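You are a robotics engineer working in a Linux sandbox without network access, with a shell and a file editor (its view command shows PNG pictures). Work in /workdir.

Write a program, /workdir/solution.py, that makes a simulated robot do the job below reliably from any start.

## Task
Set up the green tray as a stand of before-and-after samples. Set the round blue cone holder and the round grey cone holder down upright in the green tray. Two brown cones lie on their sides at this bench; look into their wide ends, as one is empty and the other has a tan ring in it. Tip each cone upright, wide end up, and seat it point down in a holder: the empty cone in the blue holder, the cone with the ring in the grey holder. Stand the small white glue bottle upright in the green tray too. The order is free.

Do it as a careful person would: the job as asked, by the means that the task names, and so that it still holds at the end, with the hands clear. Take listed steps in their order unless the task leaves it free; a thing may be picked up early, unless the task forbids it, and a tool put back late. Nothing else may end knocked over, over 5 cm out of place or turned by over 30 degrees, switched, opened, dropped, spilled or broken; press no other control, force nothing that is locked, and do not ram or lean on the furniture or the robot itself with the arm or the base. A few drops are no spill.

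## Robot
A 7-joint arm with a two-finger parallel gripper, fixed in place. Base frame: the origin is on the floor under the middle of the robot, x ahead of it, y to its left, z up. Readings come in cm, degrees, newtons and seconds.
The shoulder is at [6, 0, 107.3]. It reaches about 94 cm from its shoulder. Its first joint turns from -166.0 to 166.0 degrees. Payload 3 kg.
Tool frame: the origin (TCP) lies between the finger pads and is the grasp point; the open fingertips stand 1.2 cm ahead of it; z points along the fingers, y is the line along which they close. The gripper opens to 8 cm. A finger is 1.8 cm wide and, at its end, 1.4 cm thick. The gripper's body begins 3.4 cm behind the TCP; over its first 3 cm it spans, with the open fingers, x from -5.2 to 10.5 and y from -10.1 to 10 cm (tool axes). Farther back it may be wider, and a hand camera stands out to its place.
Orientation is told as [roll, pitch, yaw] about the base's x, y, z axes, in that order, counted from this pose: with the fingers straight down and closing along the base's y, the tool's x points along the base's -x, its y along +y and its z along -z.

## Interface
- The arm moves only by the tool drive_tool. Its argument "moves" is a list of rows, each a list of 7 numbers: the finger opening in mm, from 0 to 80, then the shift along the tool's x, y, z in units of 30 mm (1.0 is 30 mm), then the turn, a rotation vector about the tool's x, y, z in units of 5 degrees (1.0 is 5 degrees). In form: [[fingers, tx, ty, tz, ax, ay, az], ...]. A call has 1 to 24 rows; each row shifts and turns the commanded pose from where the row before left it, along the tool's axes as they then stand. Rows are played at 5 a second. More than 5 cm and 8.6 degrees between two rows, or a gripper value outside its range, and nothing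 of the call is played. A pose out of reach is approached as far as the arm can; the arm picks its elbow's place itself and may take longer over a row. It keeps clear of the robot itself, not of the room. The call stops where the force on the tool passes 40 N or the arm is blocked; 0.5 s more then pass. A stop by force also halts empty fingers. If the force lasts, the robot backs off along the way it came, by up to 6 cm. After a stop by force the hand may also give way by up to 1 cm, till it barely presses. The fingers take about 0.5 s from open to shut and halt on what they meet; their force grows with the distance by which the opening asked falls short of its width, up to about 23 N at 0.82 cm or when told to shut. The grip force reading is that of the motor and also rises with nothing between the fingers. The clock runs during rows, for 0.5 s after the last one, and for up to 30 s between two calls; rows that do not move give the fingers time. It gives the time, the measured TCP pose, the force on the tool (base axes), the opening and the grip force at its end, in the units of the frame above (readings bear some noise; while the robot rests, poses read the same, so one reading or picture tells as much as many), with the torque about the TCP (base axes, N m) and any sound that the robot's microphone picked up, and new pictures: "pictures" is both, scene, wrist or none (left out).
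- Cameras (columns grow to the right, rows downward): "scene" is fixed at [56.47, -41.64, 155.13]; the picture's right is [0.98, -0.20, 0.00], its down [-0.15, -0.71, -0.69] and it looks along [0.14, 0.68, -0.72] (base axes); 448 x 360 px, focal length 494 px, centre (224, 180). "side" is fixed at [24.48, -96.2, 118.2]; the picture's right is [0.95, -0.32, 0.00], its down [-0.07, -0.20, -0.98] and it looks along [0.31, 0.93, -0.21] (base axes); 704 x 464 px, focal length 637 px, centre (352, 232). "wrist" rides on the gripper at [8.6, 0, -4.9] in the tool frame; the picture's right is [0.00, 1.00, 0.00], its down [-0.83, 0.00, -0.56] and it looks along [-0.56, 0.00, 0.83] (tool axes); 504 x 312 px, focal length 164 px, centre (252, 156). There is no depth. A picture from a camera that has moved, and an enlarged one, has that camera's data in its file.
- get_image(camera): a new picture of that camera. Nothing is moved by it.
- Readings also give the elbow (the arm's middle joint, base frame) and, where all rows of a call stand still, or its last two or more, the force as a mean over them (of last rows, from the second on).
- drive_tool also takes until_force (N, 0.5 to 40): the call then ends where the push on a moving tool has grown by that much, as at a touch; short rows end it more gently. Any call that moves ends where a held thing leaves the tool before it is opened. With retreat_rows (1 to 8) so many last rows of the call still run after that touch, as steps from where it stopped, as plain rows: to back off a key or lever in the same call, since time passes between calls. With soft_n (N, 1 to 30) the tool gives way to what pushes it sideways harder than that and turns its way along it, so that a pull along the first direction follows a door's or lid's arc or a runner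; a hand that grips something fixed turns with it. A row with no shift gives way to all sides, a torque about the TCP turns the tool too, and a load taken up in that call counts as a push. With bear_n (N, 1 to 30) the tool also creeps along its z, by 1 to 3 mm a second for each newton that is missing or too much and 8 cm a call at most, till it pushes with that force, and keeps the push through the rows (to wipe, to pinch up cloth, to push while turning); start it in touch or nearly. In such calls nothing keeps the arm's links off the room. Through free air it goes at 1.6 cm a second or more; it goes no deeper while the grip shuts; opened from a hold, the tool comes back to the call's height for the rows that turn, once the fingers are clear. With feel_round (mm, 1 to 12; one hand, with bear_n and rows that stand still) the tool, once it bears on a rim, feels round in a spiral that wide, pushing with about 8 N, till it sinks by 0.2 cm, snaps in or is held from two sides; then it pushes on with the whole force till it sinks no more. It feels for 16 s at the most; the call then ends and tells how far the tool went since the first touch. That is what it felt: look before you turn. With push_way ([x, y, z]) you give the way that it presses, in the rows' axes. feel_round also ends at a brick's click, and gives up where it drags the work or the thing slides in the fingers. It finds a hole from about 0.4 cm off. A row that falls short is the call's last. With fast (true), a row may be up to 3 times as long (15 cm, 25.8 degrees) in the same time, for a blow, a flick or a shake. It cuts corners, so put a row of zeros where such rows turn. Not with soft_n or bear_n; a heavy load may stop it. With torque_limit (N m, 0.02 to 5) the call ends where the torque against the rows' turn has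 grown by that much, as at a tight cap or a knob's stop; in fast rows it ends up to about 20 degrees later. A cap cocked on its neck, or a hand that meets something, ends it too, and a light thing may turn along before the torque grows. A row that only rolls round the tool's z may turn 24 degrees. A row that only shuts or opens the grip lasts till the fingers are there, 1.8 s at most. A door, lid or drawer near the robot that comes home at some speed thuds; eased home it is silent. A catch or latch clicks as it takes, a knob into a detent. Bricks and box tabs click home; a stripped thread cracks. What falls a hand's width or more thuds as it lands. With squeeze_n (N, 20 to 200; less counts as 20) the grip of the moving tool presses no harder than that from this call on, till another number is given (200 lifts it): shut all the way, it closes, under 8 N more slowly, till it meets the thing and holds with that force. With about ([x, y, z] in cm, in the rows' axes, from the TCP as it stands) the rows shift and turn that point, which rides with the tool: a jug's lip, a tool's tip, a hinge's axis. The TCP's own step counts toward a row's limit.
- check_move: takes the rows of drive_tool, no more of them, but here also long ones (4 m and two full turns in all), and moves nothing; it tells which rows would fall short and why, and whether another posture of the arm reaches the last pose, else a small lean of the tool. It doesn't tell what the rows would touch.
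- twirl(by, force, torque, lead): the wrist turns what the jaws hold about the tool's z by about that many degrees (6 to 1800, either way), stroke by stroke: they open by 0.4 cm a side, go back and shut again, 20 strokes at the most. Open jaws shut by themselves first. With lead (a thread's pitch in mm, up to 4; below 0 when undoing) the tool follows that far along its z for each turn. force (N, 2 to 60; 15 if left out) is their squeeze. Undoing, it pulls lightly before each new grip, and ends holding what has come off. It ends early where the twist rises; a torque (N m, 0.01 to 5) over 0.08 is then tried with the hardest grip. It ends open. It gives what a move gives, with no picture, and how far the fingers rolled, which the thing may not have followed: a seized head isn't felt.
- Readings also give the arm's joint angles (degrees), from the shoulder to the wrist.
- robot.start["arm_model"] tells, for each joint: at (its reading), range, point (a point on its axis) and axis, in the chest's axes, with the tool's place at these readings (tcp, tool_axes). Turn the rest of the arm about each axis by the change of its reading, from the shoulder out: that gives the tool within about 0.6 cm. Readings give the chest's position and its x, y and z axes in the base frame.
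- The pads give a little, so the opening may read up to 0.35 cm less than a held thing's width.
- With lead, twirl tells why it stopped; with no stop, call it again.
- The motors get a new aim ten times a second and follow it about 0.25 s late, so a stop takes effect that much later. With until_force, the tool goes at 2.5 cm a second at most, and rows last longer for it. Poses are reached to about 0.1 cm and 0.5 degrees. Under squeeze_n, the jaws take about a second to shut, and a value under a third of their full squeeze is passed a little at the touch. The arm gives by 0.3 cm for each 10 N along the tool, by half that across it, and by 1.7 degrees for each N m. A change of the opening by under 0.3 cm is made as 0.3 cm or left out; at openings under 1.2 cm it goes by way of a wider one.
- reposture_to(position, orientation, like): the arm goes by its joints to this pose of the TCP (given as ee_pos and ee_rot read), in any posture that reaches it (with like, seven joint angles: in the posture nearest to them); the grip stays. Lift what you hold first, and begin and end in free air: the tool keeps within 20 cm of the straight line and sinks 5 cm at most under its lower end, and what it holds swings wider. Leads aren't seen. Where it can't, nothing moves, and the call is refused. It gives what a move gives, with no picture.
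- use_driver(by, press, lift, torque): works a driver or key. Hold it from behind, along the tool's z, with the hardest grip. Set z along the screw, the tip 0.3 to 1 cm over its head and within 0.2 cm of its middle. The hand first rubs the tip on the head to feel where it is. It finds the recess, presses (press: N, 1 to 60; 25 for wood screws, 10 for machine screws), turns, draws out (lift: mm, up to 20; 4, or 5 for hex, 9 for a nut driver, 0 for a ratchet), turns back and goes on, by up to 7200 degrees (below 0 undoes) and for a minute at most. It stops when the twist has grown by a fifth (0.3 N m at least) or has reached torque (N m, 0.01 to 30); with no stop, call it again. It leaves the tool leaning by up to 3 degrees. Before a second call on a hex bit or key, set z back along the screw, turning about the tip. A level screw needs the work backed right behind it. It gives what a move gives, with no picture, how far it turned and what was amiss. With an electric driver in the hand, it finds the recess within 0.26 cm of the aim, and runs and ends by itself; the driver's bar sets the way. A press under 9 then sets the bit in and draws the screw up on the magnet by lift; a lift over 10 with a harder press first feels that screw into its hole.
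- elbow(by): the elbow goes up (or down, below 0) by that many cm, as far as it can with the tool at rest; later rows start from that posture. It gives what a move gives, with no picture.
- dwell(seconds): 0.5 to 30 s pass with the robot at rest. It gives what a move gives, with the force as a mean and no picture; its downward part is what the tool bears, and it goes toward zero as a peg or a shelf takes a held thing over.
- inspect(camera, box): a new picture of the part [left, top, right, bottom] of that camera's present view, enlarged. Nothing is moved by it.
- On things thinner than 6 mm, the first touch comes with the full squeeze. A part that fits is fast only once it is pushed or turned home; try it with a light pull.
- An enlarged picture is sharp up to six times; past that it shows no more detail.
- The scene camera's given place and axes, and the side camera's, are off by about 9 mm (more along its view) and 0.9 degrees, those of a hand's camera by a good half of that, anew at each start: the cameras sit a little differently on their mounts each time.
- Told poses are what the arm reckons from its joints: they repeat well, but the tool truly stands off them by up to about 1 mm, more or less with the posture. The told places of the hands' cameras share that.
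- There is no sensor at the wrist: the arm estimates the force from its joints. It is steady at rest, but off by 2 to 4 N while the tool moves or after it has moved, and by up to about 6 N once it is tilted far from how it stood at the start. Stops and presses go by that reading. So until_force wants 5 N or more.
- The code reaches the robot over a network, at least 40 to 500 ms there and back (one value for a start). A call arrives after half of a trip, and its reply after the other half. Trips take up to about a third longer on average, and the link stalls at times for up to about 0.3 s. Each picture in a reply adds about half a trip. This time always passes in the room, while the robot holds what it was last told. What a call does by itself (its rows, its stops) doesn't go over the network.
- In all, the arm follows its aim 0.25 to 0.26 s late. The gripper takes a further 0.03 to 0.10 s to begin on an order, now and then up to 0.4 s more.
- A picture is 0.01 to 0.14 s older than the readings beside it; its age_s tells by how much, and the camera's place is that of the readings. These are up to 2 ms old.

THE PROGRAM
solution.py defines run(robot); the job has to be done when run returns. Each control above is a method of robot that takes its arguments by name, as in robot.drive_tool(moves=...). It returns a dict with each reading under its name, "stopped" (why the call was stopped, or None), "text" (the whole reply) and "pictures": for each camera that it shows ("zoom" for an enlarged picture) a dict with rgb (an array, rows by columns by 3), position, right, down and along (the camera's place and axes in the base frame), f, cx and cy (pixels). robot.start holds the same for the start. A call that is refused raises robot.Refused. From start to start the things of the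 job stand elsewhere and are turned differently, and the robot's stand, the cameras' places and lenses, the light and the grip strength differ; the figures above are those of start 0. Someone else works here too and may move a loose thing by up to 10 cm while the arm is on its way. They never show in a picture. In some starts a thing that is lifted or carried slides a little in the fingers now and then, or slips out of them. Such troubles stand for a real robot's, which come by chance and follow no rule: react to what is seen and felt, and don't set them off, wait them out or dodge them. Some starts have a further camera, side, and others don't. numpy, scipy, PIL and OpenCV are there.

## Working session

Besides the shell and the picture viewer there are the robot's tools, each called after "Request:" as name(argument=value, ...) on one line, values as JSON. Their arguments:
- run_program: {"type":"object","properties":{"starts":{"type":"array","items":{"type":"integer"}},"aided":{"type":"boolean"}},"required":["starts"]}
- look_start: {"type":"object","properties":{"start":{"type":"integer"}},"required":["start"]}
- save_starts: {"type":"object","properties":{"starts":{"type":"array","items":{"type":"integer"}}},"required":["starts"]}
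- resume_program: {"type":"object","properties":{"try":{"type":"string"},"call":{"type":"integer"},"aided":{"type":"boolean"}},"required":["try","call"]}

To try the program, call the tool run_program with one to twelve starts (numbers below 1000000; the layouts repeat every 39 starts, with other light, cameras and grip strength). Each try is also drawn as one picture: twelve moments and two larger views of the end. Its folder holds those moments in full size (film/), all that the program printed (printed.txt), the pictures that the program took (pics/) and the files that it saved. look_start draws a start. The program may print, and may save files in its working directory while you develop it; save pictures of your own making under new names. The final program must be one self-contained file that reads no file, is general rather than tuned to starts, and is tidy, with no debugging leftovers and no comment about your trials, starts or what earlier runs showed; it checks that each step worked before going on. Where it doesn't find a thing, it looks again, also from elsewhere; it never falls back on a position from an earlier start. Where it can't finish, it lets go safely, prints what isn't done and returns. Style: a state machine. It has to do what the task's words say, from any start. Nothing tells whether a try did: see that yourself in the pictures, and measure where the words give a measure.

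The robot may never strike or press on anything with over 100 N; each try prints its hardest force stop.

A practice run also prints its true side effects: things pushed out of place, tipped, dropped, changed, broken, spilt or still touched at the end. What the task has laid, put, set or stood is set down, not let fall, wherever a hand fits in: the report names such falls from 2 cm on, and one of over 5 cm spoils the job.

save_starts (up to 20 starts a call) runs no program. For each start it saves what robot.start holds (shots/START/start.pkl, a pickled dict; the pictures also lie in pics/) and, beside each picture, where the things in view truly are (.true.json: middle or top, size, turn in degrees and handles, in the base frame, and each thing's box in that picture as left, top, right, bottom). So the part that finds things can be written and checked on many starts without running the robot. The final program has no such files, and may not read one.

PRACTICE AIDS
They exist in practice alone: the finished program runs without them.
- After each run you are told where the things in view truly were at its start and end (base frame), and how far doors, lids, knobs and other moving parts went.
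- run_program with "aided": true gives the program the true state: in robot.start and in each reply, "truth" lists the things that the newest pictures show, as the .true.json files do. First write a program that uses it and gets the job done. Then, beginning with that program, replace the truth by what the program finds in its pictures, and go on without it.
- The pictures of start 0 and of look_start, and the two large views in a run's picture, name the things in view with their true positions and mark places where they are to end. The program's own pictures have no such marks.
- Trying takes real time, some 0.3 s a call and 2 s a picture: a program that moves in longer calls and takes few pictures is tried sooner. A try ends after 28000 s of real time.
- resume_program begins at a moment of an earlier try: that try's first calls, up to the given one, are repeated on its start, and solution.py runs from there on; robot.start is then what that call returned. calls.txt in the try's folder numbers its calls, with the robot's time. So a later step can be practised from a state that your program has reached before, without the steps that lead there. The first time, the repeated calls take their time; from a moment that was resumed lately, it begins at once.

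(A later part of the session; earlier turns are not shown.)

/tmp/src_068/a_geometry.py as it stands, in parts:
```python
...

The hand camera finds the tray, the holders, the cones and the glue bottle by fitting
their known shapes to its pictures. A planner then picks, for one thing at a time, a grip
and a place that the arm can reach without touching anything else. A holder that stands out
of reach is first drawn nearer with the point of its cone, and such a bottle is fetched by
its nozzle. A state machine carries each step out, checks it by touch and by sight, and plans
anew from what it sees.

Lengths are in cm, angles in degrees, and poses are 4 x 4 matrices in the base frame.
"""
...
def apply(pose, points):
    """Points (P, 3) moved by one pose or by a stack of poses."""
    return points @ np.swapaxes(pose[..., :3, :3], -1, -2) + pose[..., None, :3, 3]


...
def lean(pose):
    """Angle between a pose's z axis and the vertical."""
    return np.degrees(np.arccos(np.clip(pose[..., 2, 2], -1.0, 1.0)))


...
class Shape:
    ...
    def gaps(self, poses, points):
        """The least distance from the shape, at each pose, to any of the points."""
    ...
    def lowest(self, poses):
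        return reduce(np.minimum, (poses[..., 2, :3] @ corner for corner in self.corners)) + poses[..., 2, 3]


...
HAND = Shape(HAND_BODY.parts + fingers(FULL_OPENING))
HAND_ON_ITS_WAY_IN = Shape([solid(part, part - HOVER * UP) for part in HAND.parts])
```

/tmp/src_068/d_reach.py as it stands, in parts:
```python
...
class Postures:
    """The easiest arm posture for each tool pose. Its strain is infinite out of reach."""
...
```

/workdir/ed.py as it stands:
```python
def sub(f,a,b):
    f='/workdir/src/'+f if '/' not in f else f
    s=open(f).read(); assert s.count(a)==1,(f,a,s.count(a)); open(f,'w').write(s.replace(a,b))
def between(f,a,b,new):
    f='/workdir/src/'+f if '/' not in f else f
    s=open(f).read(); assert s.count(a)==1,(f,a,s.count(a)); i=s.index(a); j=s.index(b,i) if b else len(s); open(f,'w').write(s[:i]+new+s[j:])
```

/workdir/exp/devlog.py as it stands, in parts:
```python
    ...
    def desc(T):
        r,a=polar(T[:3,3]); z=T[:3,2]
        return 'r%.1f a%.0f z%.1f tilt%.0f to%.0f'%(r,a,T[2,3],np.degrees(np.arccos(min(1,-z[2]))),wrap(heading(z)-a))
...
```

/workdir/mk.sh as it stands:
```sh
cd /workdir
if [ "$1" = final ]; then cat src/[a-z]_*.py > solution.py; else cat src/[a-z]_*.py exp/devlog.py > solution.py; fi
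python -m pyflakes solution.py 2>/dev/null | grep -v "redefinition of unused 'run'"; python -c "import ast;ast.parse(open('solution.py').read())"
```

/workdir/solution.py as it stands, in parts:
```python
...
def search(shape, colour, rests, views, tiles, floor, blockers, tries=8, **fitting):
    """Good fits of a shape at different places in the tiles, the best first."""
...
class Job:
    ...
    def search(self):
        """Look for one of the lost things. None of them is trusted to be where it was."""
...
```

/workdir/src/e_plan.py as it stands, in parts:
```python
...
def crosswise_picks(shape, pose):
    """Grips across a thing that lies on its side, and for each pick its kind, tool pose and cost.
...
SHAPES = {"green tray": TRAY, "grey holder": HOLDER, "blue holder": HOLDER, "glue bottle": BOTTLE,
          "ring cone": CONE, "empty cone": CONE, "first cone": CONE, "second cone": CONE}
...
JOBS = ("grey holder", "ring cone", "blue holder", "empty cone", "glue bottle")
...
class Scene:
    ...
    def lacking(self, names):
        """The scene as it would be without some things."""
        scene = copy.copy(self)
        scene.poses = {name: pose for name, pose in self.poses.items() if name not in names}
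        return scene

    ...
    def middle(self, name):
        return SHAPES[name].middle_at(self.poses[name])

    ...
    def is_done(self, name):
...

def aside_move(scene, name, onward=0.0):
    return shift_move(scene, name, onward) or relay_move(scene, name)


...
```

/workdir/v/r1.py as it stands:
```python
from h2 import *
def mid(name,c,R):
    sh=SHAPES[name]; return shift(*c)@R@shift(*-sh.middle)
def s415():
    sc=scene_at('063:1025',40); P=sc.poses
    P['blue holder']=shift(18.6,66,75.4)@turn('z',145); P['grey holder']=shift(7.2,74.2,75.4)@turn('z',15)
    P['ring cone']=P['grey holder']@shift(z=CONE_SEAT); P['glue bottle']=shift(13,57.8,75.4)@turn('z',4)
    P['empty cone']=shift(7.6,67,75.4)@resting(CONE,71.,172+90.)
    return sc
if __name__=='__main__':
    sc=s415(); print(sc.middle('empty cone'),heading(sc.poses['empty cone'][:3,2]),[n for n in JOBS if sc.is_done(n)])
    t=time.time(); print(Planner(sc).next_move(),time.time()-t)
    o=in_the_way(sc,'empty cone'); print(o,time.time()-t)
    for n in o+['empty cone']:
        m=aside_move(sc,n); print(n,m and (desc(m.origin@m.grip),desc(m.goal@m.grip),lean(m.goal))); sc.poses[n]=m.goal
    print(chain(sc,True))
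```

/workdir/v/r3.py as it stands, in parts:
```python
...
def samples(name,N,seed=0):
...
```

```bash
cd /workdir/v && export OMP_NUM_THREADS=1 OPENBLAS_NUM_THREADS=1 && cat > r9.py <<'E'
from r3 import *
name=sys.argv[1]; S=samples(name,3); shape=SHAPES[name]
for i in map(int,sys.argv[2:]):
    r,sc=S[i]; sc=sc.lacking([n for n in JOBS if sc.is_done(n)]); pose=sc.poses[name]
    print(i,sc.middle(name),{n:sc.middle(n) for n in sc.poses})
    grips,kinds,tools,p0=crosswise_picks(shape,pose); ok=np.isfinite(p0+grips.cost[kinds,0]); tools=tools[ok]; g=grips.poses[kinds,0][ok]
    st=Postures(tools); G={k:HAND_ON_ITS_WAY_IN.gaps(tools,v) for k,v in dict(fur=sc.furniture,**{n[:4]:apply(q,SHAPES[n].points) for n,q in sc.poses.items() if n!=name}).items()}
    for k in range(len(tools)): print('  t%.0f'%(180-lean(g[k])),g[k,:3,3],desc(tools[k]),'x',tools[k,:3,0],'low %.1f strain %.1f'%(HAND.lowest(tools[k])-75.4,st.strain[k]),{n:round(float(v[k]),1) for n,v in G.items()},'%.1f'%p0[ok][k])
E
timeout 500 python r9.py 'blue holder' 3
```

```text
3 [ 8.45 74.07 78.76] {'green tray': array([12.98, 70.97, 77.5 ]), 'empty cone': array([45.27, 59.61, 76.75]), 'blue holder': array([ 8.45, 74.07, 78.76])}
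  t63 [-0.   0.5  3.6] r74.8 a89 z79.0 tilt42 to-130 x [ 0.56 -0.49  0.67] low 2.3 strain inf {'fur': -3.0, 'gree': 0.0, 'empt': 3.0} 3.4
  t63 [-0.   0.5  3.6] r74.8 a89 z79.0 tilt42 to-130 x [-0.56  0.49 -0.67] low -0.5 strain inf {'fur': -3.7, 'gree': -0.5, 'empt': 3.0} 3.4
  t63 [-0.    0.95  3.6 ] r74.9 a89 z79.4 tilt42 to-130 x [ 0.56 -0.49  0.67] low 2.7 strain inf {'fur': -3.0, 'gree': 0.2, 'empt': 3.0} 1.8
  t63 [-0.    0.95  3.6 ] r74.9 a89 z79.4 tilt42 to-130 x [-0.56  0.49 -0.67] low -0.1 strain inf {'fur': -3.5, 'gree': -0.5, 'empt': 3.0} 1.8
  t72 [-0.   0.5  3.6] r74.8 a89 z79.0 tilt33 to-130 x [ 0.63 -0.55  0.54] low 2.2 strain inf {'fur': -2.8, 'gree': 0.5, 'empt': 3.0} 3.4
  t72 [-0.   0.5  3.6] r74.8 a89 z79.0 tilt33 to-130 x [-0.63  0.55 -0.54] low 1.3 strain inf {'fur': -3.0, 'gree': -1.0, 'empt': 3.0} 3.4
  t72 [-0.    0.95  3.6 ] r74.9 a89 z79.4 tilt33 to-130 x [ 0.63 -0.55  0.54] low 2.7 strain inf {'fur': -2.9, 'gree': 0.5, 'empt': 3.0} 1.8
  t72 [-0.    0.95  3.6 ] r74.9 a89 z79.4 tilt33 to-130 x [-0.63  0.55 -0.54] low 1.8 strain inf {'fur': -2.8, 'gree': -1.0, 'empt': 3.0} 1.8
  t81 [-0.   0.5  3.6] r74.8 a89 z79.0 tilt24 to-130 x [ 0.69 -0.6   0.41] low 2.2 strain inf {'fur': -2.9, 'gree': 1.0, 'empt': 3.0} 2.6
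  t81 [-0.   0.5  3.6] r74.8 a89 z79.0 tilt24 to-130 x [-0.69  0.6  -0.41] low 2.2 strain inf {'fur': -2.8, 'gree': -0.7, 'empt': 3.0} 2.6
  t81 [-0.    0.95  3.6 ] r74.9 a89 z79.4 tilt24 to-130 x [ 0.69 -0.6   0.41] low 2.7 strain inf {'fur': -2.9, 'gree': 1.0, 'empt': 3.0} 1.7
  t81 [-0.    0.95  3.6 ] r74.9 a89 z79.4 tilt24 to-130 x [-0.69  0.6  -0.41] low 2.7 strain inf {'fur': -3.0, 'gree': -0.2, 'empt': 3.0} 1.7
  t90 [-0.   0.5  3.6] r74.8 a89 z79.0 tilt15 to-130 x [ 0.73 -0.64  0.26] low 2.3 strain 0.0 {'fur': -1.3, 'gree': 1.4, 'empt': 3.0} 2.4
  t90 [-0.   0.5  3.6] r74.8 a89 z79.0 tilt15 to-130 x [-0.73  0.64 -0.26] low 2.3 strain inf {'fur': -1.6, 'gree': 0.6, 'empt': 3.0} 3.2
  t90 [-0.    0.95  3.6 ] r74.9 a89 z79.4 tilt15 to-150 x [ 0.46 -0.85  0.26] low 2.7 strain 0.8 {'fur': -2.5, 'gree': 1.0, 'empt': 3.0} 4.8
  t90 [-0.    0.95  3.6 ] r74.9 a89 z79.4 tilt15 to-130 x [ 0.73 -0.64  0.26] low 2.7 strain 0.0 {'fur': -1.3, 'gree': 1.7, 'empt': 3.0} 1.9
  t90 [-0.    0.95  3.6 ] r74.9 a89 z79.4 tilt15 to-110 x [ 0.9  -0.35  0.26] low 2.7 strain 0.0 {'fur': 0.2, 'gree': 1.7, 'empt': 3.0} 4.8
  t90 [-0.    0.95  3.6 ] r74.9 a89 z79.4 tilt15 to-130 x [-0.73  0.64 -0.26] low 2.7 strain inf {'fur': -1.5, 'gree': 0.8, 'empt': 3.0} 1.9
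  t99 [-0.    0.95  3.6 ] r74.9 a89 z79.4 tilt6 to-130 x [-0.75  0.66 -0.1 ] low 2.8 strain 7.5 {'fur': -0.3, 'gree': 1.7, 'empt': 3.0} 4.0
```

```bash
cd /workdir && cat > /tmp/e5.py <<'E'
from ed import *
between('a_geometry.py','The hand camera finds the tray','Lengths are in cm','''The hand camera finds the tray, the holders, the cones and the glue bottle by fitting
their known shapes to its pictures. A planner then picks, for one thing at a time, a grip
and a place that the arm can reach without touching anything else. A holder that stands out
of reach is first drawn nearer with the point of its cone, and such a bottle is fetched by
its nozzle; where a thing lies hemmed in, its neighbours are set aside for a while. A state
machine carries each step out, checks it by touch and by sight, and plans anew from what it sees.

''')
sub('e_plan.py','''def aside_move(scene, name, onward=0.0):
''','''def aside_move(scene, name, onward=0.0):
    """Bring a thing to free bench by a plain grip, or else by one for a relay."""
''')
E
PYTHONPATH=. python /tmp/e5.py; bash mk.sh final; cat > v/tidy.py <<'E'
import ast,re,collections
s=open('/workdir/solution.py').read(); t=ast.parse(s)
print('lines',s.count('\n'),'longest',max(map(len,s.split('\n'))),[l for l in s.split('\n') if len(l)>114])
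words=collections.Counter(re.findall(r'[A-Za-z_]\w*',s))
defs=set()
for n in ast.walk(t):
    if isinstance(n,(ast.FunctionDef,ast.ClassDef)): defs.add(n.name)
    if isinstance(n,ast.Name) and isinstance(n.ctx,ast.Store): defs.add(n.id)
    if isinstance(n,ast.Attribute) and isinstance(n.ctx,ast.Store): defs.add(n.attr)
    if isinstance(n,ast.alias): defs.add(n.asname or n.name)
    if isinstance(n,ast.arg): defs.add(n.arg)
print('once only:',[d for d in defs if words[d]<2])
import builtins
print('undefined:',{n.id for n in ast.walk(t) if isinstance(n,ast.Name)}-defs-set(dir(builtins))-{'refusal'})
for f in ast.walk(t):
    if isinstance(f,ast.FunctionDef):
        st={n.id for n in ast.walk(f) if isinstance(n,ast.Name) and isinstance(n.ctx,ast.Store)}|{a.arg for a in f.args.args}
        ld={n.id for n in ast.walk(f) if isinstance(n,ast.Name) and isinstance(n.ctx,ast.Load)}
        if st-ld-{'_','self'}: print(f.name,st-ld-{'_'})
print([l for l in s.split('\n') if re.search(r'truth|open\(|pickle|debug|trial|TODO',l)])
E
python v/tidy.py; rm -rf /tmp/src_071; cp -r src /tmp/src_071
```

```text
lines 2030 longest 114 []
once only: ['grasp', 'identify', 'carry', 'make_room', 'approach', 'review', 'survey']
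undefined: set()
[]
```

Request:
run_program(starts=[420,421,422,423,424,425,426,427,428,429,430,431])

```text
start 420: the program ran to its end; ended at 230 s after 126 calls; force stops 0; side effects: none; picture: runs/071_start420/film.png
truly, at the start (base frame, cm): cone holder middle [92.2, 17.0, 77.6], turned 1.0 degrees; green packing tray top [56.6, 38.5, 75.4], turned -47.0 degrees; cone holder middle [74.0, 23.8, 77.6], turned 136.0 degrees; brown cone middle [70.6, 6.7, 76.8], turned 30.0 degrees; blue cone holder top [92.2, 17.0, 75.5], turned 1.0 degrees; finished cone middle [47.5, 37.4, 77.2], turned 128.0 degrees; grey cone holder top [74.0, 23.8, 75.5], turned 136.0 degrees; glue bottle middle [80.2, -4.2, 80.4], turned 55.0 degrees; drill feed lever middle [23.6, 73.5, 111.5], turned to -0.0 degrees (shut 0.0, open 75.0); drill quill middle [14.8, 74.3, 102.0], slid to -0.0 (shut 0.0, open 4.6); black backpack middle [42.7, 62.8, 82.5], turned -45.0 degrees; drill chuck middle [14.8, 74.3, 95.0], turned to 0.0 degrees (shut 0.0, open 360.0); backpack strap middle [26.4, 42.3, 67.6]; backpack strap middle [20.3, 48.2, 64.6]; green packing tray middle [56.6, 38.5, 77.5], turned -47.0 degrees
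truly, at the end (base frame, cm): cone holder middle [60.3, 34.5, 78.0], turned 97.0 degrees; green packing tray top [56.6, 38.5, 75.4], turned -47.0 degrees; cone holder middle [58.7, 48.1, 78.0], turned 163.0 degrees; brown cone middle [60.3, 34.5, 80.8], turned 97.0 degrees; blue cone holder top [60.3, 34.5, 75.9], turned 97.0 degrees; finished cone middle [58.7, 48.1, 80.8], turned 163.0 degrees; grey cone holder top [58.7, 48.1, 75.9], turned 163.0 degrees; glue bottle middle [50.5, 32.8, 80.8], turned 17.0 degrees; green packing tray middle [56.6, 38.5, 77.5], turned -47.0 degrees; black backpack middle [42.7, 62.8, 82.5], turned -45.0 degrees; marker pen middle [71.9, 75.5, 115.4], turned -49.0 degrees; orange box middle [81.8, 67.7, 117.0], turned -39.0 degrees; tied cable coil middle [67.5, 61.9, 75.8], turned -105.0 degrees; blue label box middle [89.1, 61.6, 115.9], turned -39.0 degrees; marker pen middle [96.4, 50.5, 115.4], turned -42.0 degrees; drill feed lever middle [23.6, 73.5, 111.5], turned to -0.0 degrees (shut 0.0, open 75.0)
truly, parts that move: drill feed lever turns from 0 (shut) to 75 (open) degrees: -0 at the start, -0 to -0 on the way, -0 at the end; drill quill slides from 0 (shut) to 46 (open) mm: -0 at the start, -0 to -0 on the way, -0 at the end; drill chuck turns from 0 (shut) to 360 (open) degrees: 0 at the start, 0 to 0 on the way, 0 at the end
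The stand of samples is set up.

start 421: the program ran to its end; ended at 361 s after 170 calls; force stops 0; side effects: none; picture: runs/071_start421/film.png
truly, at the start (base frame, cm): cone holder middle [89.4, 35.2, 77.6], turned 83.0 degrees; green packing tray top [55.8, 37.5, 75.4], turned -45.0 degrees; cone holder middle [62.9, 16.3, 77.6], turned -45.0 degrees; brown cone middle [70.6, 6.7, 76.8], turned 30.0 degrees; blue cone holder top [89.4, 35.2, 75.5], turned 83.0 degrees; finished cone middle [46.9, 36.2, 77.2], turned 130.0 degrees; grey cone holder top [62.9, 16.3, 75.5], turned -45.0 degrees; glue bottle middle [99.4, 5.8, 80.4], turned -50.0 degrees; drill feed lever middle [23.6, 73.5, 111.5], turned to -0.0 degrees (shut 0.0, open 75.0); drill quill middle [14.8, 74.3, 102.0], slid to -0.0 (shut 0.0, open 4.6); drill chuck middle [14.8, 74.3, 95.0], turned to 0.0 degrees (shut 0.0, open 360.0); black backpack middle [42.7, 62.8, 82.5], turned -45.0 degrees; backpack strap middle [26.4, 42.3, 67.6]; backpack strap middle [20.3, 48.2, 64.6]
truly, at the end (base frame, cm): cone holder middle [61.6, 43.3, 78.0], turned 98.0 degrees; green packing tray top [55.9, 37.5, 75.4], turned -45.0 degrees; cone holder middle [54.0, 27.8, 78.0], turned -90.0 degrees; brown cone middle [61.6, 43.3, 80.8], turned 158.0 degrees; blue cone holder top [61.6, 43.3, 75.9], turned 98.0 degrees; finished cone middle [54.0, 27.8, 80.8], turned -150.0 degrees; grey cone holder top [54.0, 27.8, 75.9], turned -90.0 degrees; glue bottle middle [55.7, 37.4, 80.8], turned -78.0 degrees; green packing tray middle [55.9, 37.5, 77.5], turned -45.0 degrees; black backpack middle [42.7, 62.8, 82.5], turned -45.0 degrees; tied cable coil middle [67.5, 61.9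, 75.8], turned -105.0 degrees; orange box middle [81.8, 67.7, 117.0], turned -39.0 degrees; marker pen middle [71.9, 75.5, 115.4], turned -49.0 degrees; blue label box middle [89.1, 61.6, 115.9], turned -39.0 degrees; marker pen middle [96.4, 50.5, 115.4], turned -42.0 degrees; drill feed lever middle [23.6, 73.5, 111.5], turned to -0.0 degrees (shut 0.0, open 75.0)
truly, parts that move: drill feed lever turns from 0 (shut) to 75 (open) degrees: -0 at the start, -0 to -0 on the way, -0 at the end; drill quill slides from 0 (shut) to 46 (open) mm: -0 at the start, -0 to -0 on the way, -0 at the end; drill chuck turns from 0 (shut) to 360 (open) degrees: 0 at the start, 0 to 0 on the way, 0 at the end
The stand of samples is set up.

start 422: the program ran to its end; ended at 254 s after 128 calls; force stops 0; side effects: none; picture: runs/071_start422/film.png
truly, at the start (base frame, cm): cone holder middle [40.6, 77.6, 77.6], turned -122.0 degrees; green packing tray top [13.0, 66.0, 75.4], turned 0.0 degrees; cone holder middle [33.0, 56.0, 77.6], turned 0.0 degrees; brown cone middle [45.2, 54.6, 76.8], turned 75.0 degrees; blue cone holder top [40.6, 77.6, 75.5], turned -122.0 degrees; finished cone middle [7.6, 58.7, 77.2], turned 175.0 degrees; grey cone holder top [33.0, 56.0, 75.5], turned 0.0 degrees; glue bottle middle [52.5, 70.9, 80.4], turned -157.0 degrees; backpack strap middle [-11.2, 48.6, 67.6]; black backpack middle [-14.2, 74.6, 82.5], turned 0.0 degrees; green packing tray middle [13.0, 66.0, 77.5], turned 0.0 degrees; drill feed lever middle [-35.3, 68.7, 111.5], turned to -0.0 degrees (shut 0.0, open 75.0)
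truly, at the end (base frame, cm): cone holder middle [13.1, 58.0, 78.0], turned -98.0 degrees; green packing tray top [13.0, 66.0, 75.4], turned 0.0 degrees; cone holder middle [7.5, 74.2, 78.0], turned 31.0 degrees; brown cone middle [13.1, 58.0, 80.8], turned 142.0 degrees; blue cone holder top [13.1, 58.0, 75.9], turned -98.0 degrees; finished cone middle [7.5, 74.2, 80.8], turned -149.0 degrees; grey cone holder top [7.5, 74.2, 75.9], turned 31.0 degrees; glue bottle middle [13.0, 66.0, 80.8], turned -128.0 degrees; green packing tray middle [13.0, 66.0, 77.5], turned 0.0 degrees; black backpack middle [-14.2, 74.6, 82.5], turned 0.0 degrees; tied cable coil middle [4.0, 91.5, 75.8], turned -60.0 degrees; orange box middle [10.0, 105.7, 117.0], turned 6.0 degrees; marker pen middle [-2.5, 104.2, 115.4], turned -4.0 degrees; blue label box middle [19.5, 106.5, 115.9], turned 6.0 degrees; marker pen middle [32.5, 103.8, 115.4], turned 3.0 degrees
truly, parts that move: drill feed lever turns from 0 (shut) to 75 (open) degrees: -0 at the start, -0 to -0 on the way, -0 at the end
The stand of samples is set up.

start 423: the program ran to its end; ended at 314 s after 156 calls; force stops 0; side effects: none; picture: runs/071_start423/film.png
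truly, at the start (base frame, cm): cone holder middle [41.0, 79.3, 77.6], turned -10.0 degrees; green packing tray top [13.0, 66.0, 75.4], turned 0.0 degrees; cone holder middle [33.0, 56.0, 77.6], turned 0.0 degrees; brown cone middle [45.2, 54.6, 76.8], turned 75.0 degrees; blue cone holder top [41.0, 79.3, 75.5], turned -10.0 degrees; finished cone middle [7.6, 58.7, 77.2], turned 175.0 degrees; grey cone holder top [33.0, 56.0, 75.5], turned 0.0 degrees; glue bottle middle [55.7, 58.7, 80.4], turned 30.0 degrees; green packing tray middle [13.0, 66.0, 77.5], turned 0.0 degrees
truly, at the end (base frame, cm): cone holder middle [12.9, 57.9, 78.0], turned 25.0 degrees; green packing tray top [13.0, 66.0, 75.4], turned 0.0 degrees; cone holder middle [12.8, 73.8, 78.0], turned 84.0 degrees; brown cone middle [12.9, 57.9, 80.8], turned 145.0 degrees; blue cone holder top [12.9, 57.9, 75.9], turned 25.0 degrees; finished cone middle [12.8, 73.8, 80.8], turned 144.0 degrees; grey cone holder top [12.8, 73.8, 75.9], turned 84.0 degrees; glue bottle middle [13.0, 65.9, 80.8], turned 57.0 degrees; green packing tray middle [13.0, 66.0, 77.5], turned 0.0 degrees; black backpack middle [-14.2, 74.6, 82.5], turned 0.0 degrees; tied cable coil middle [4.0, 91.5, 75.8], turned -60.0 degrees; marker pen middle [-2.5, 104.2, 115.4], turned -4.0 degrees; blue label box middle [19.5, 106.5, 115.9], turned 6.0 degrees
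The blue holder slipped out of the fingers.
The stand of samples is set up.

start 424: the program ran to its end; ended at 256 s after 145 calls; force stops 0; side effects: none; picture: runs/071_start424/film.png
truly, at the start (base frame, cm): cone holder middle [52.0, 67.1, 77.6], turned -3.0 degrees; green packing tray top [13.0, 66.0, 75.4], turned 0.0 degrees; cone holder middle [33.0, 56.0, 77.6], turned 0.0 degrees; brown cone middle [45.2, 54.6, 76.8], turned 75.0 degrees; blue cone holder top [52.0, 67.1, 75.5], turned -3.0 degrees; finished cone middle [7.6, 58.7, 77.2], turned 175.0 degrees; grey cone holder top [33.0, 56.0, 75.5], turned 0.0 degrees; glue bottle middle [60.7, 51.8, 80.4], turned -70.0 degrees; green packing tray middle [13.0, 66.0, 77.5], turned 0.0 degrees; black backpack middle [-14.2, 74.6, 82.5], turned 0.0 degrees; backpack strap middle [-11.2, 48.6, 67.6]
truly, at the end (base frame, cm): cone holder middle [13.0, 58.0, 78.0], turned 23.0 degrees; green packing tray top [13.0, 66.0, 75.4], turned 0.0 degrees; cone holder middle [12.9, 73.9, 78.0], turned 85.0 degrees; brown cone middle [13.0, 58.0, 80.8], turned 143.0 degrees; blue cone holder top [13.0, 58.0, 75.9], turned 23.0 degrees; finished cone middle [12.9, 73.9, 80.8], turned 145.0 degrees; grey cone holder top [12.9, 73.9, 75.9], turned 85.0 degrees; glue bottle middle [13.0, 66.0, 80.8], turned 52.0 degrees; green packing tray middle [13.0, 66.0, 77.5], turned 0.0 degrees; black backpack middle [-14.2, 74.6, 82.5], turned 0.0 degrees; tied cable coil middle [4.0, 91.5, 75.8], turned -60.0 degrees; orange box middle [10.0, 105.7, 117.0], turned 6.0 degrees; marker pen middle [-2.5, 104.2, 115.4], turned -4.0 degrees; blue label box middle [19.5, 106.5, 115.9], turned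 6.0 degrees; marker pen middle [32.5, 103.8, 115.4], turned 3.0 degrees
truly, parts that move: drill feed lever turns from 0 (shut) to 75 (open) degrees: -0 at the start, -0 to -0 on the way, -0 at the end
The stand of samples is set up.

start 425: the program ran to its end; ended at 269 s after 154 calls; force stops 0; side effects: none; picture: runs/071_start425/film.png
truly, at the start (base frame, cm): cone holder middle [94.4, 15.4, 77.6], turned -136.0 degrees; green packing tray top [55.8, 37.5, 75.4], turned -45.0 degrees; cone holder middle [61.7, 15.9, 77.6], turned 44.0 degrees; brown cone middle [70.6, 6.7, 76.8], turned 30.0 degrees; blue cone holder top [94.4, 15.4, 75.5], turned -136.0 degrees; finished cone middle [46.9, 36.2, 77.2], turned 130.0 degrees; grey cone holder top [61.7, 15.9, 75.5], turned 44.0 degrees; glue bottle middle [92.9, 1.3, 80.4], turned 169.0 degrees; backpack strap middle [26.4, 42.3, 67.6]; black backpack middle [42.7, 62.8, 82.5], turned -45.0 degrees; backpack strap middle [20.3, 48.2, 64.6]; green packing tray middle [55.8, 37.5, 77.5], turned -45.0 degrees; drill cable middle [26.3, 51.6, 58.5]
truly, at the end (base frame, cm): cone holder middle [50.1, 31.7, 78.0], turned -85.0 degrees; green packing tray top [55.9, 37.5, 75.4], turned -45.0 degrees; cone holder middle [61.6, 43.3, 78.0], turned 98.0 degrees; brown cone middle [50.1, 31.7, 80.8], turned 95.0 degrees; blue cone holder top [50.1, 31.7, 75.9], turned -85.0 degrees; finished cone middle [61.6, 43.3, 80.8], turned 98.0 degrees; grey cone holder top [61.6, 43.3, 75.9], turned 98.0 degrees; glue bottle middle [55.9, 37.5, 80.8], turned -106.0 degrees; green packing tray middle [55.9, 37.5, 77.5], turned -45.0 degrees; black backpack middle [42.7, 62.8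, 82.5], turned -45.0 degrees; tied cable coil middle [67.5, 61.9, 75.8], turned -105.0 degrees; orange box middle [81.8, 67.7, 117.0], turned -39.0 degrees; marker pen middle [71.9, 75.5, 115.4], turned -49.0 degrees; blue label box middle [89.1, 61.6, 115.9], turned -39.0 degrees; marker pen middle [96.4, 50.5, 115.4], turned -42.0 degrees
The stand of samples is set up.

start 426: the program ran to its end; ended at 260 s after 150 calls; force stops 0; side effects: none; picture: runs/071_start426/film.png
truly, at the start (base frame, cm): cone holder middle [34.5, 86.4, 77.6], turned -110.0 degrees; green packing tray top [13.0, 66.0, 75.4], turned 0.0 degrees; cone holder middle [33.0, 56.0, 77.6], turned 0.0 degrees; brown cone middle [45.2, 54.6, 76.8], turned 75.0 degrees; blue cone holder top [34.5, 86.4, 75.5], turned -110.0 degrees; finished cone middle [7.6, 58.7, 77.2], turned 175.0 degrees; grey cone holder top [33.0, 56.0, 75.5], turned 0.0 degrees; glue bottle middle [58.2, 68.5, 80.4], turned -16.0 degrees
truly, at the end (base frame, cm): cone holder middle [18.5, 65.9, 78.0], turned -109.0 degrees; green packing tray top [13.0, 66.0, 75.4], turned 0.0 degrees; cone holder middle [7.4, 74.2, 78.0], turned 28.0 degrees; brown cone middle [18.5, 65.9, 80.8], turned -109.0 degrees; blue cone holder top [18.5, 65.9, 75.9], turned -109.0 degrees; finished cone middle [7.4, 74.2, 80.8], turned -152.0 degrees; grey cone holder top [7.4, 74.2, 75.9], turned 28.0 degrees; glue bottle middle [12.9, 57.7, 80.8], turned -126.0 degrees; green packing tray middle [13.0, 66.0, 77.5], turned 0.0 degrees; black backpack middle [-14.2, 74.6, 82.5], turned 0.0 degrees; tied cable coil middle [4.0, 91.5, 75.8], turned -60.0 degrees; orange box middle [10.0, 105.7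, 117.0], turned 6.0 degrees; marker pen middle [-2.5, 104.2, 115.4], turned -4.0 degrees; blue label box middle [19.5, 106.5, 115.9], turned 6.0 degrees; marker pen middle [32.5, 103.8, 115.4], turned 3.0 degrees
truly, parts that move: drill feed lever turns from 0 (shut) to 75 (open) degrees: -0 at the start, -0 to -0 on the way, -0 at the end
The stand of samples is set up.

start 427: the program ran to its end; ended at 243 s after 127 calls; force stops 0; side effects: none; picture: runs/071_start427/film.png
truly, at the start (base frame, cm): cone holder middle [38.3, 74.7, 77.6], turned -46.0 degrees; green packing tray top [13.0, 66.0, 75.4], turned 0.0 degrees; cone holder middle [33.0, 56.0, 77.6], turned 0.0 degrees; brown cone middle [45.2, 54.6, 76.8], turned 75.0 degrees; blue cone holder top [38.3, 74.7, 75.5], turned -46.0 degrees; finished cone middle [7.6, 58.7, 77.2], turned 175.0 degrees; grey cone holder top [33.0, 56.0, 75.5], turned 0.0 degrees; glue bottle middle [60.7, 71.1, 80.4], turned -140.0 degrees; green packing tray middle [13.0, 66.0, 77.5], turned 0.0 degrees
truly, at the end (base frame, cm): cone holder middle [12.9, 57.9, 78.0], turned -39.0 degrees; green packing tray top [13.0, 66.0, 75.4], turned 0.0 degrees; cone holder middle [7.3, 74.2, 78.0], turned 29.0 degrees; brown cone middle [12.9, 57.9, 80.8], turned 141.0 degrees; blue cone holder top [12.9, 57.9, 75.9], turned -39.0 degrees; finished cone middle [7.3, 74.2, 80.8], turned -151.0 degrees; grey cone holder top [7.3, 74.2, 75.9], turned 29.0 degrees; glue bottle middle [12.9, 65.9, 80.8], turned -100.0 degrees; green packing tray middle [13.0, 66.0, 77.5], turned 0.0 degrees; black backpack middle [-14.2, 74.6, 82.5], turned 0.0 degrees; tied cable coil middle [4.0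, 91.5, 75.8], turned -60.0 degrees; marker pen middle [-2.5, 104.2, 115.4], turned -4.0 degrees; orange box middle [10.0, 105.7, 117.0], turned 6.0 degrees; blue label box middle [19.5, 106.5, 115.9], turned 6.0 degrees; drill feed lever middle [-35.3, 68.7, 111.5], turned to -0.0 degrees (shut 0.0, open 75.0); marker pen middle [32.5, 103.8, 115.4], turned 3.0 degrees
truly, parts that move: drill feed lever turns from 0 (shut) to 75 (open) degrees: -0 at the start, -0 to -0 on the way, -0 at the end
The stand of samples is set up.

start 428: the program ran to its end; ended at 280 s after 145 calls; force stops 0; side effects: none; picture: runs/071_start428/film.png
truly, at the start (base frame, cm): cone holder middle [48.0, 80.6, 77.6], turned 73.0 degrees; green packing tray top [13.0, 66.0, 75.4], turned 0.0 degrees; cone holder middle [33.0, 56.0, 77.6], turned 0.0 degrees; brown cone middle [45.2, 54.6, 76.8], turned 75.0 degrees; blue cone holder top [48.0, 80.6, 75.5], turned 73.0 degrees; finished cone middle [7.6, 58.7, 77.2], turned 175.0 degrees; grey cone holder top [33.0, 56.0, 75.5], turned 0.0 degrees; glue bottle middle [61.7, 62.5, 80.4], turned 70.0 degrees; tan ring middle [74.6, 53.6, 75.8], turned 169.0 degrees; tan ring middle [74.0, 56.6, 77.1], turned -74.0 degrees
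truly, at the end (base frame, cm): cone holder middle [13.0, 57.9, 78.0], turned 84.0 degrees; green packing tray top [13.0, 66.0, 75.4], turned 0.0 degrees; cone holder middle [7.4, 74.2, 78.0], turned -31.0 degrees; brown cone middle [13.0, 57.9, 80.8], turned 144.0 degrees; blue cone holder top [13.0, 57.9, 75.9], turned 84.0 degrees; finished cone middle [7.4, 74.2, 80.8], turned -151.0 degrees; grey cone holder top [7.4, 74.2, 75.9], turned -31.0 degrees; glue bottle middle [13.0, 66.1, 80.8], turned 115.0 degrees; green packing tray middle [13.0, 66.0, 77.5], turned 0.0 degrees; black backpack middle [-14.2, 74.6, 82.5], turned 0.0 degrees; tied cable coil middle [4.0, 91.5, 75.8], turned -60.0 degrees; orange box middle [10.0, 105.7, 117.0], turned 6.0 degrees; marker pen middle [-2.5, 104.2, 115.4], turned -4.0 degrees; blue label box middle [19.5, 106.5, 115.9], turned 6.0 degrees
truly, parts that move: drill feed lever turns from 0 (shut) to 75 (open) degrees: -0 at the start, -0 to -0 on the way, -0 at the end
The stand of samples is set up.

start 429: the program ran to its end; ended at 256 s after 143 calls; force stops 0; side effects: none; picture: runs/071_start429/film.png
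truly, at the start (base frame, cm): cone holder middle [92.5, 20.8, 77.6], turned -44.0 degrees; green packing tray top [53.3, 32.1, 75.4], turned -47.0 degrees; cone holder middle [80.0, 23.6, 77.6], turned 64.0 degrees; brown cone middle [70.6, 6.7, 76.8], turned 30.0 degrees; blue cone holder top [92.5, 20.8, 75.5], turned -44.0 degrees; finished cone middle [44.3, 31.1, 77.2], turned 128.0 degrees; grey cone holder top [80.0, 23.6, 75.5], turned 64.0 degrees; glue bottle middle [96.2, 8.9, 80.4], turned 178.0 degrees
truly, at the end (base frame, cm): cone holder middle [57.0, 27.9, 78.0], turned 89.0 degrees; green packing tray top [53.3, 32.1, 75.4], turned -47.0 degrees; cone holder middle [55.5, 41.7, 78.0], turned 88.0 degrees; brown cone middle [57.0, 27.9, 80.8], turned 89.0 degrees; finished cone middle [55.5, 41.7, 80.8], turned -152.0 degrees; grey cone holder top [55.5, 41.7, 75.9], turned 88.0 degrees; glue bottle middle [47.4, 26.4, 80.8], turned 60.0 degrees; green packing tray middle [53.3, 32.1, 77.5], turned -47.0 degrees; black backpack middle [42.7, 62.8, 82.5], turned -45.0 degrees; tied cable coil middle [67.5, 61.9, 75.8], turned -105.0 degrees
The stand of samples is set up.

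start 430: the program ran to its end; ended at 275 s after 161 calls; force stops 0; side effects: none; picture: runs/071_start430/film.png
truly, at the start (base frame, cm): cone holder middle [32.9, 81.1, 77.6], turned -172.0 degrees; green packing tray top [13.0, 71.0, 75.4], turned 0.0 degrees; cone holder middle [33.0, 61.0, 77.6], turned 0.0 degrees; brown cone middle [45.2, 59.6, 76.8], turned 75.0 degrees; blue cone holder top [32.9, 81.1, 75.5], turned -172.0 degrees; finished cone middle [7.6, 63.7, 77.2], turned 175.0 degrees; grey cone holder top [33.0, 61.0, 75.5], turned 0.0 degrees; glue bottle middle [50.5, 79.1, 80.4], turned -26.0 degrees; backpack strap middle [-11.2, 53.6, 67.6]
truly, at the end (base frame, cm): cone holder middle [13.2, 62.8, 78.0], turned -159.0 degrees; green packing tray top [13.0, 71.0, 75.4], turned 0.0 degrees; cone holder middle [7.6, 79.3, 78.0], turned -94.0 degrees; brown cone middle [13.2, 62.8, 80.8], turned 141.0 degrees; blue cone holder top [13.2, 62.8, 75.9], turned -159.0 degrees; finished cone middle [7.6, 79.3, 80.8], turned -154.0 degrees; grey cone holder top [7.6, 79.3, 75.9], turned -94.0 degrees; glue bottle middle [13.1, 70.8, 80.8], turned 16.0 degrees; green packing tray middle [13.0, 71.0, 77.5], turned 0.0 degrees; black backpack middle [-14.2, 79.6, 82.5], turned 0.0 degrees; tied cable coil middle [4.0, 96.5, 75.8], turned -60.0 degrees; orange box middle [10.0, 110.7, 117.0], turned 6.0 degrees; marker pen middle [-2.5, 109.2, 115.4], turned -4.0 degrees; blue label box middle [19.5, 111.5, 115.9], turned 6.0 degrees; marker pen middle [32.5, 108.8, 115.4], turned 3.0 degrees
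truly, parts that move: drill feed lever turns from 0 (shut) to 75 (open) degrees: -0 at the start, -0 to -0 on the way, -0 at the end
The grey holder slipped out of the fingers.
The stand of samples is set up.

start 431: the program ran to its end; ended at 277 s after 132 calls; force stops 0; side effects: none; picture: runs/071_start431/film.png
truly, at the start (base frame, cm): cone holder middle [37.1, 75.2, 77.6], turned 98.0 degrees; green packing tray top [13.0, 66.0, 75.4], turned 0.0 degrees; cone holder middle [33.0, 56.0, 77.6], turned 0.0 degrees; brown cone middle [45.2, 54.6, 76.8], turned 75.0 degrees; blue cone holder top [37.1, 75.2, 75.5], turned 98.0 degrees; finished cone middle [7.6, 58.7, 77.2], turned 175.0 degrees; grey cone holder top [33.0, 56.0, 75.5], turned 0.0 degrees; glue bottle middle [48.7, 64.5, 80.4], turned -42.0 degrees; drill switch middle [-42.0, 57.8, 106.4], turned to -12.0 degrees (shut -12.0, open 12.0); backpack strap middle [-11.2, 48.6, 67.6]; drill feed lever middle [-35.3, 68.7, 111.5], turned to -0.0 degrees (shut 0.0, open 75.0); black backpack middle [-14.2, 74.6, 82.5], turned 0.0 degrees; drill quill middle [-42.0, 63.0, 102.0], slid to -0.0 (shut 0.0, open 4.6); drill chuck middle [-42.0, 63.0, 95.0], turned to 0.0 degrees (shut 0.0, open 360.0); green packing tray middle [13.0, 66.0, 77.5], turned 0.0 degrees
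truly, at the end (base frame, cm): cone holder middle [12.8, 57.9, 78.0], turned 84.0 degrees; green packing tray top [13.0, 66.0, 75.4], turned 0.0 degrees; cone holder middle [12.8, 73.7, 78.0], turned 87.0 degrees; brown cone middle [12.8, 57.9, 80.8], turned 144.0 degrees; blue cone holder top [12.8, 57.9, 75.9], turned 84.0 degrees; finished cone middle [12.8, 73.7, 80.8], turned 147.0 degrees; grey cone holder top [12.8, 73.7, 75.9], turned 87.0 degrees; glue bottle middle [12.8, 65.9, 80.8], turned 66.0 degrees; green packing tray middle [13.0, 66.0, 77.5], turned 0.0 degrees; black backpack middle [-14.2, 74.6, 82.5], turned 0.0 degrees; tied cable coil middle [4.0, 91.5, 75.8], turned -60.0 degrees; marker pen middle [-2.5, 104.2, 115.4], turned -4.0 degrees; orange box middle [10.0, 105.7, 117.0], turned 6.0 degrees; blue label box middle [19.5, 106.5, 115.9], turned 6.0 degrees; drill feed lever middle [-35.3, 68.7, 111.5], turned to -0.0 degrees (shut 0.0, open 75.0)
truly, parts that move: drill switch turns from -12 (shut) to 12 (open) degrees: -12 at the start, -12 to -12 on the way, -12 at the end; drill feed lever turns from 0 (shut) to 75 (open) degrees: -0 at the start, -0 to -0 on the way, -0 at the end; drill quill slides from 0 (shut) to 46 (open) mm: -0 at the start, -0 to -0 on the way, -0 at the end; drill chuck turns from 0 (shut) to 360 (open) degrees: 0 at the start, 0 to 0 on the way, 0 at the end
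The stand of samples is set up.
```

```bash
cd /workdir && ls && wc -l solution.py && python v/tidy.py; cp solution.py /tmp/sol_check.py; bash mk.sh final; cmp solution.py /tmp/sol_check.py && echo same; ls -t | head; ls -dt */ | head -20
```

```text
data.py
dev.py
ed.py
exp
mk.sh
mkg.sh
mkr.sh
pics
runs
shots
solution.py
src
start0
tools.py
v
2030 solution.py
lines 2030 longest 114 []
once only: ['identify', 'review', 'approach', 'grasp', 'make_room', 'carry', 'survey']
undefined: set()
[]
same
solution.py
runs
v
mkg.sh
exp
src
shots
mkr.sh
ed.py
pics
runs/
v/
exp/
src/
shots/
pics/
start0/
```

```bash
cd /workdir && ls runs | tail -20; ls runs/$(ls runs | tail -1) | head -30; grep -n -i -E "truth|start [0-9]|debug|open\(|imwrite|\.save\(|pickle|trial" solution.py | head
```

```text
068_start414
068_start415
068_start416
068_start417
068_start418
068_start419
069_start415
070_start415
071_start420
071_start421
071_start422
071_start423
071_start424
071_start425
071_start426
071_start427
071_start428
071_start429
071_start430
071_start431
calls.txt
film
film.png
pics
printed.txt
solution.py
```

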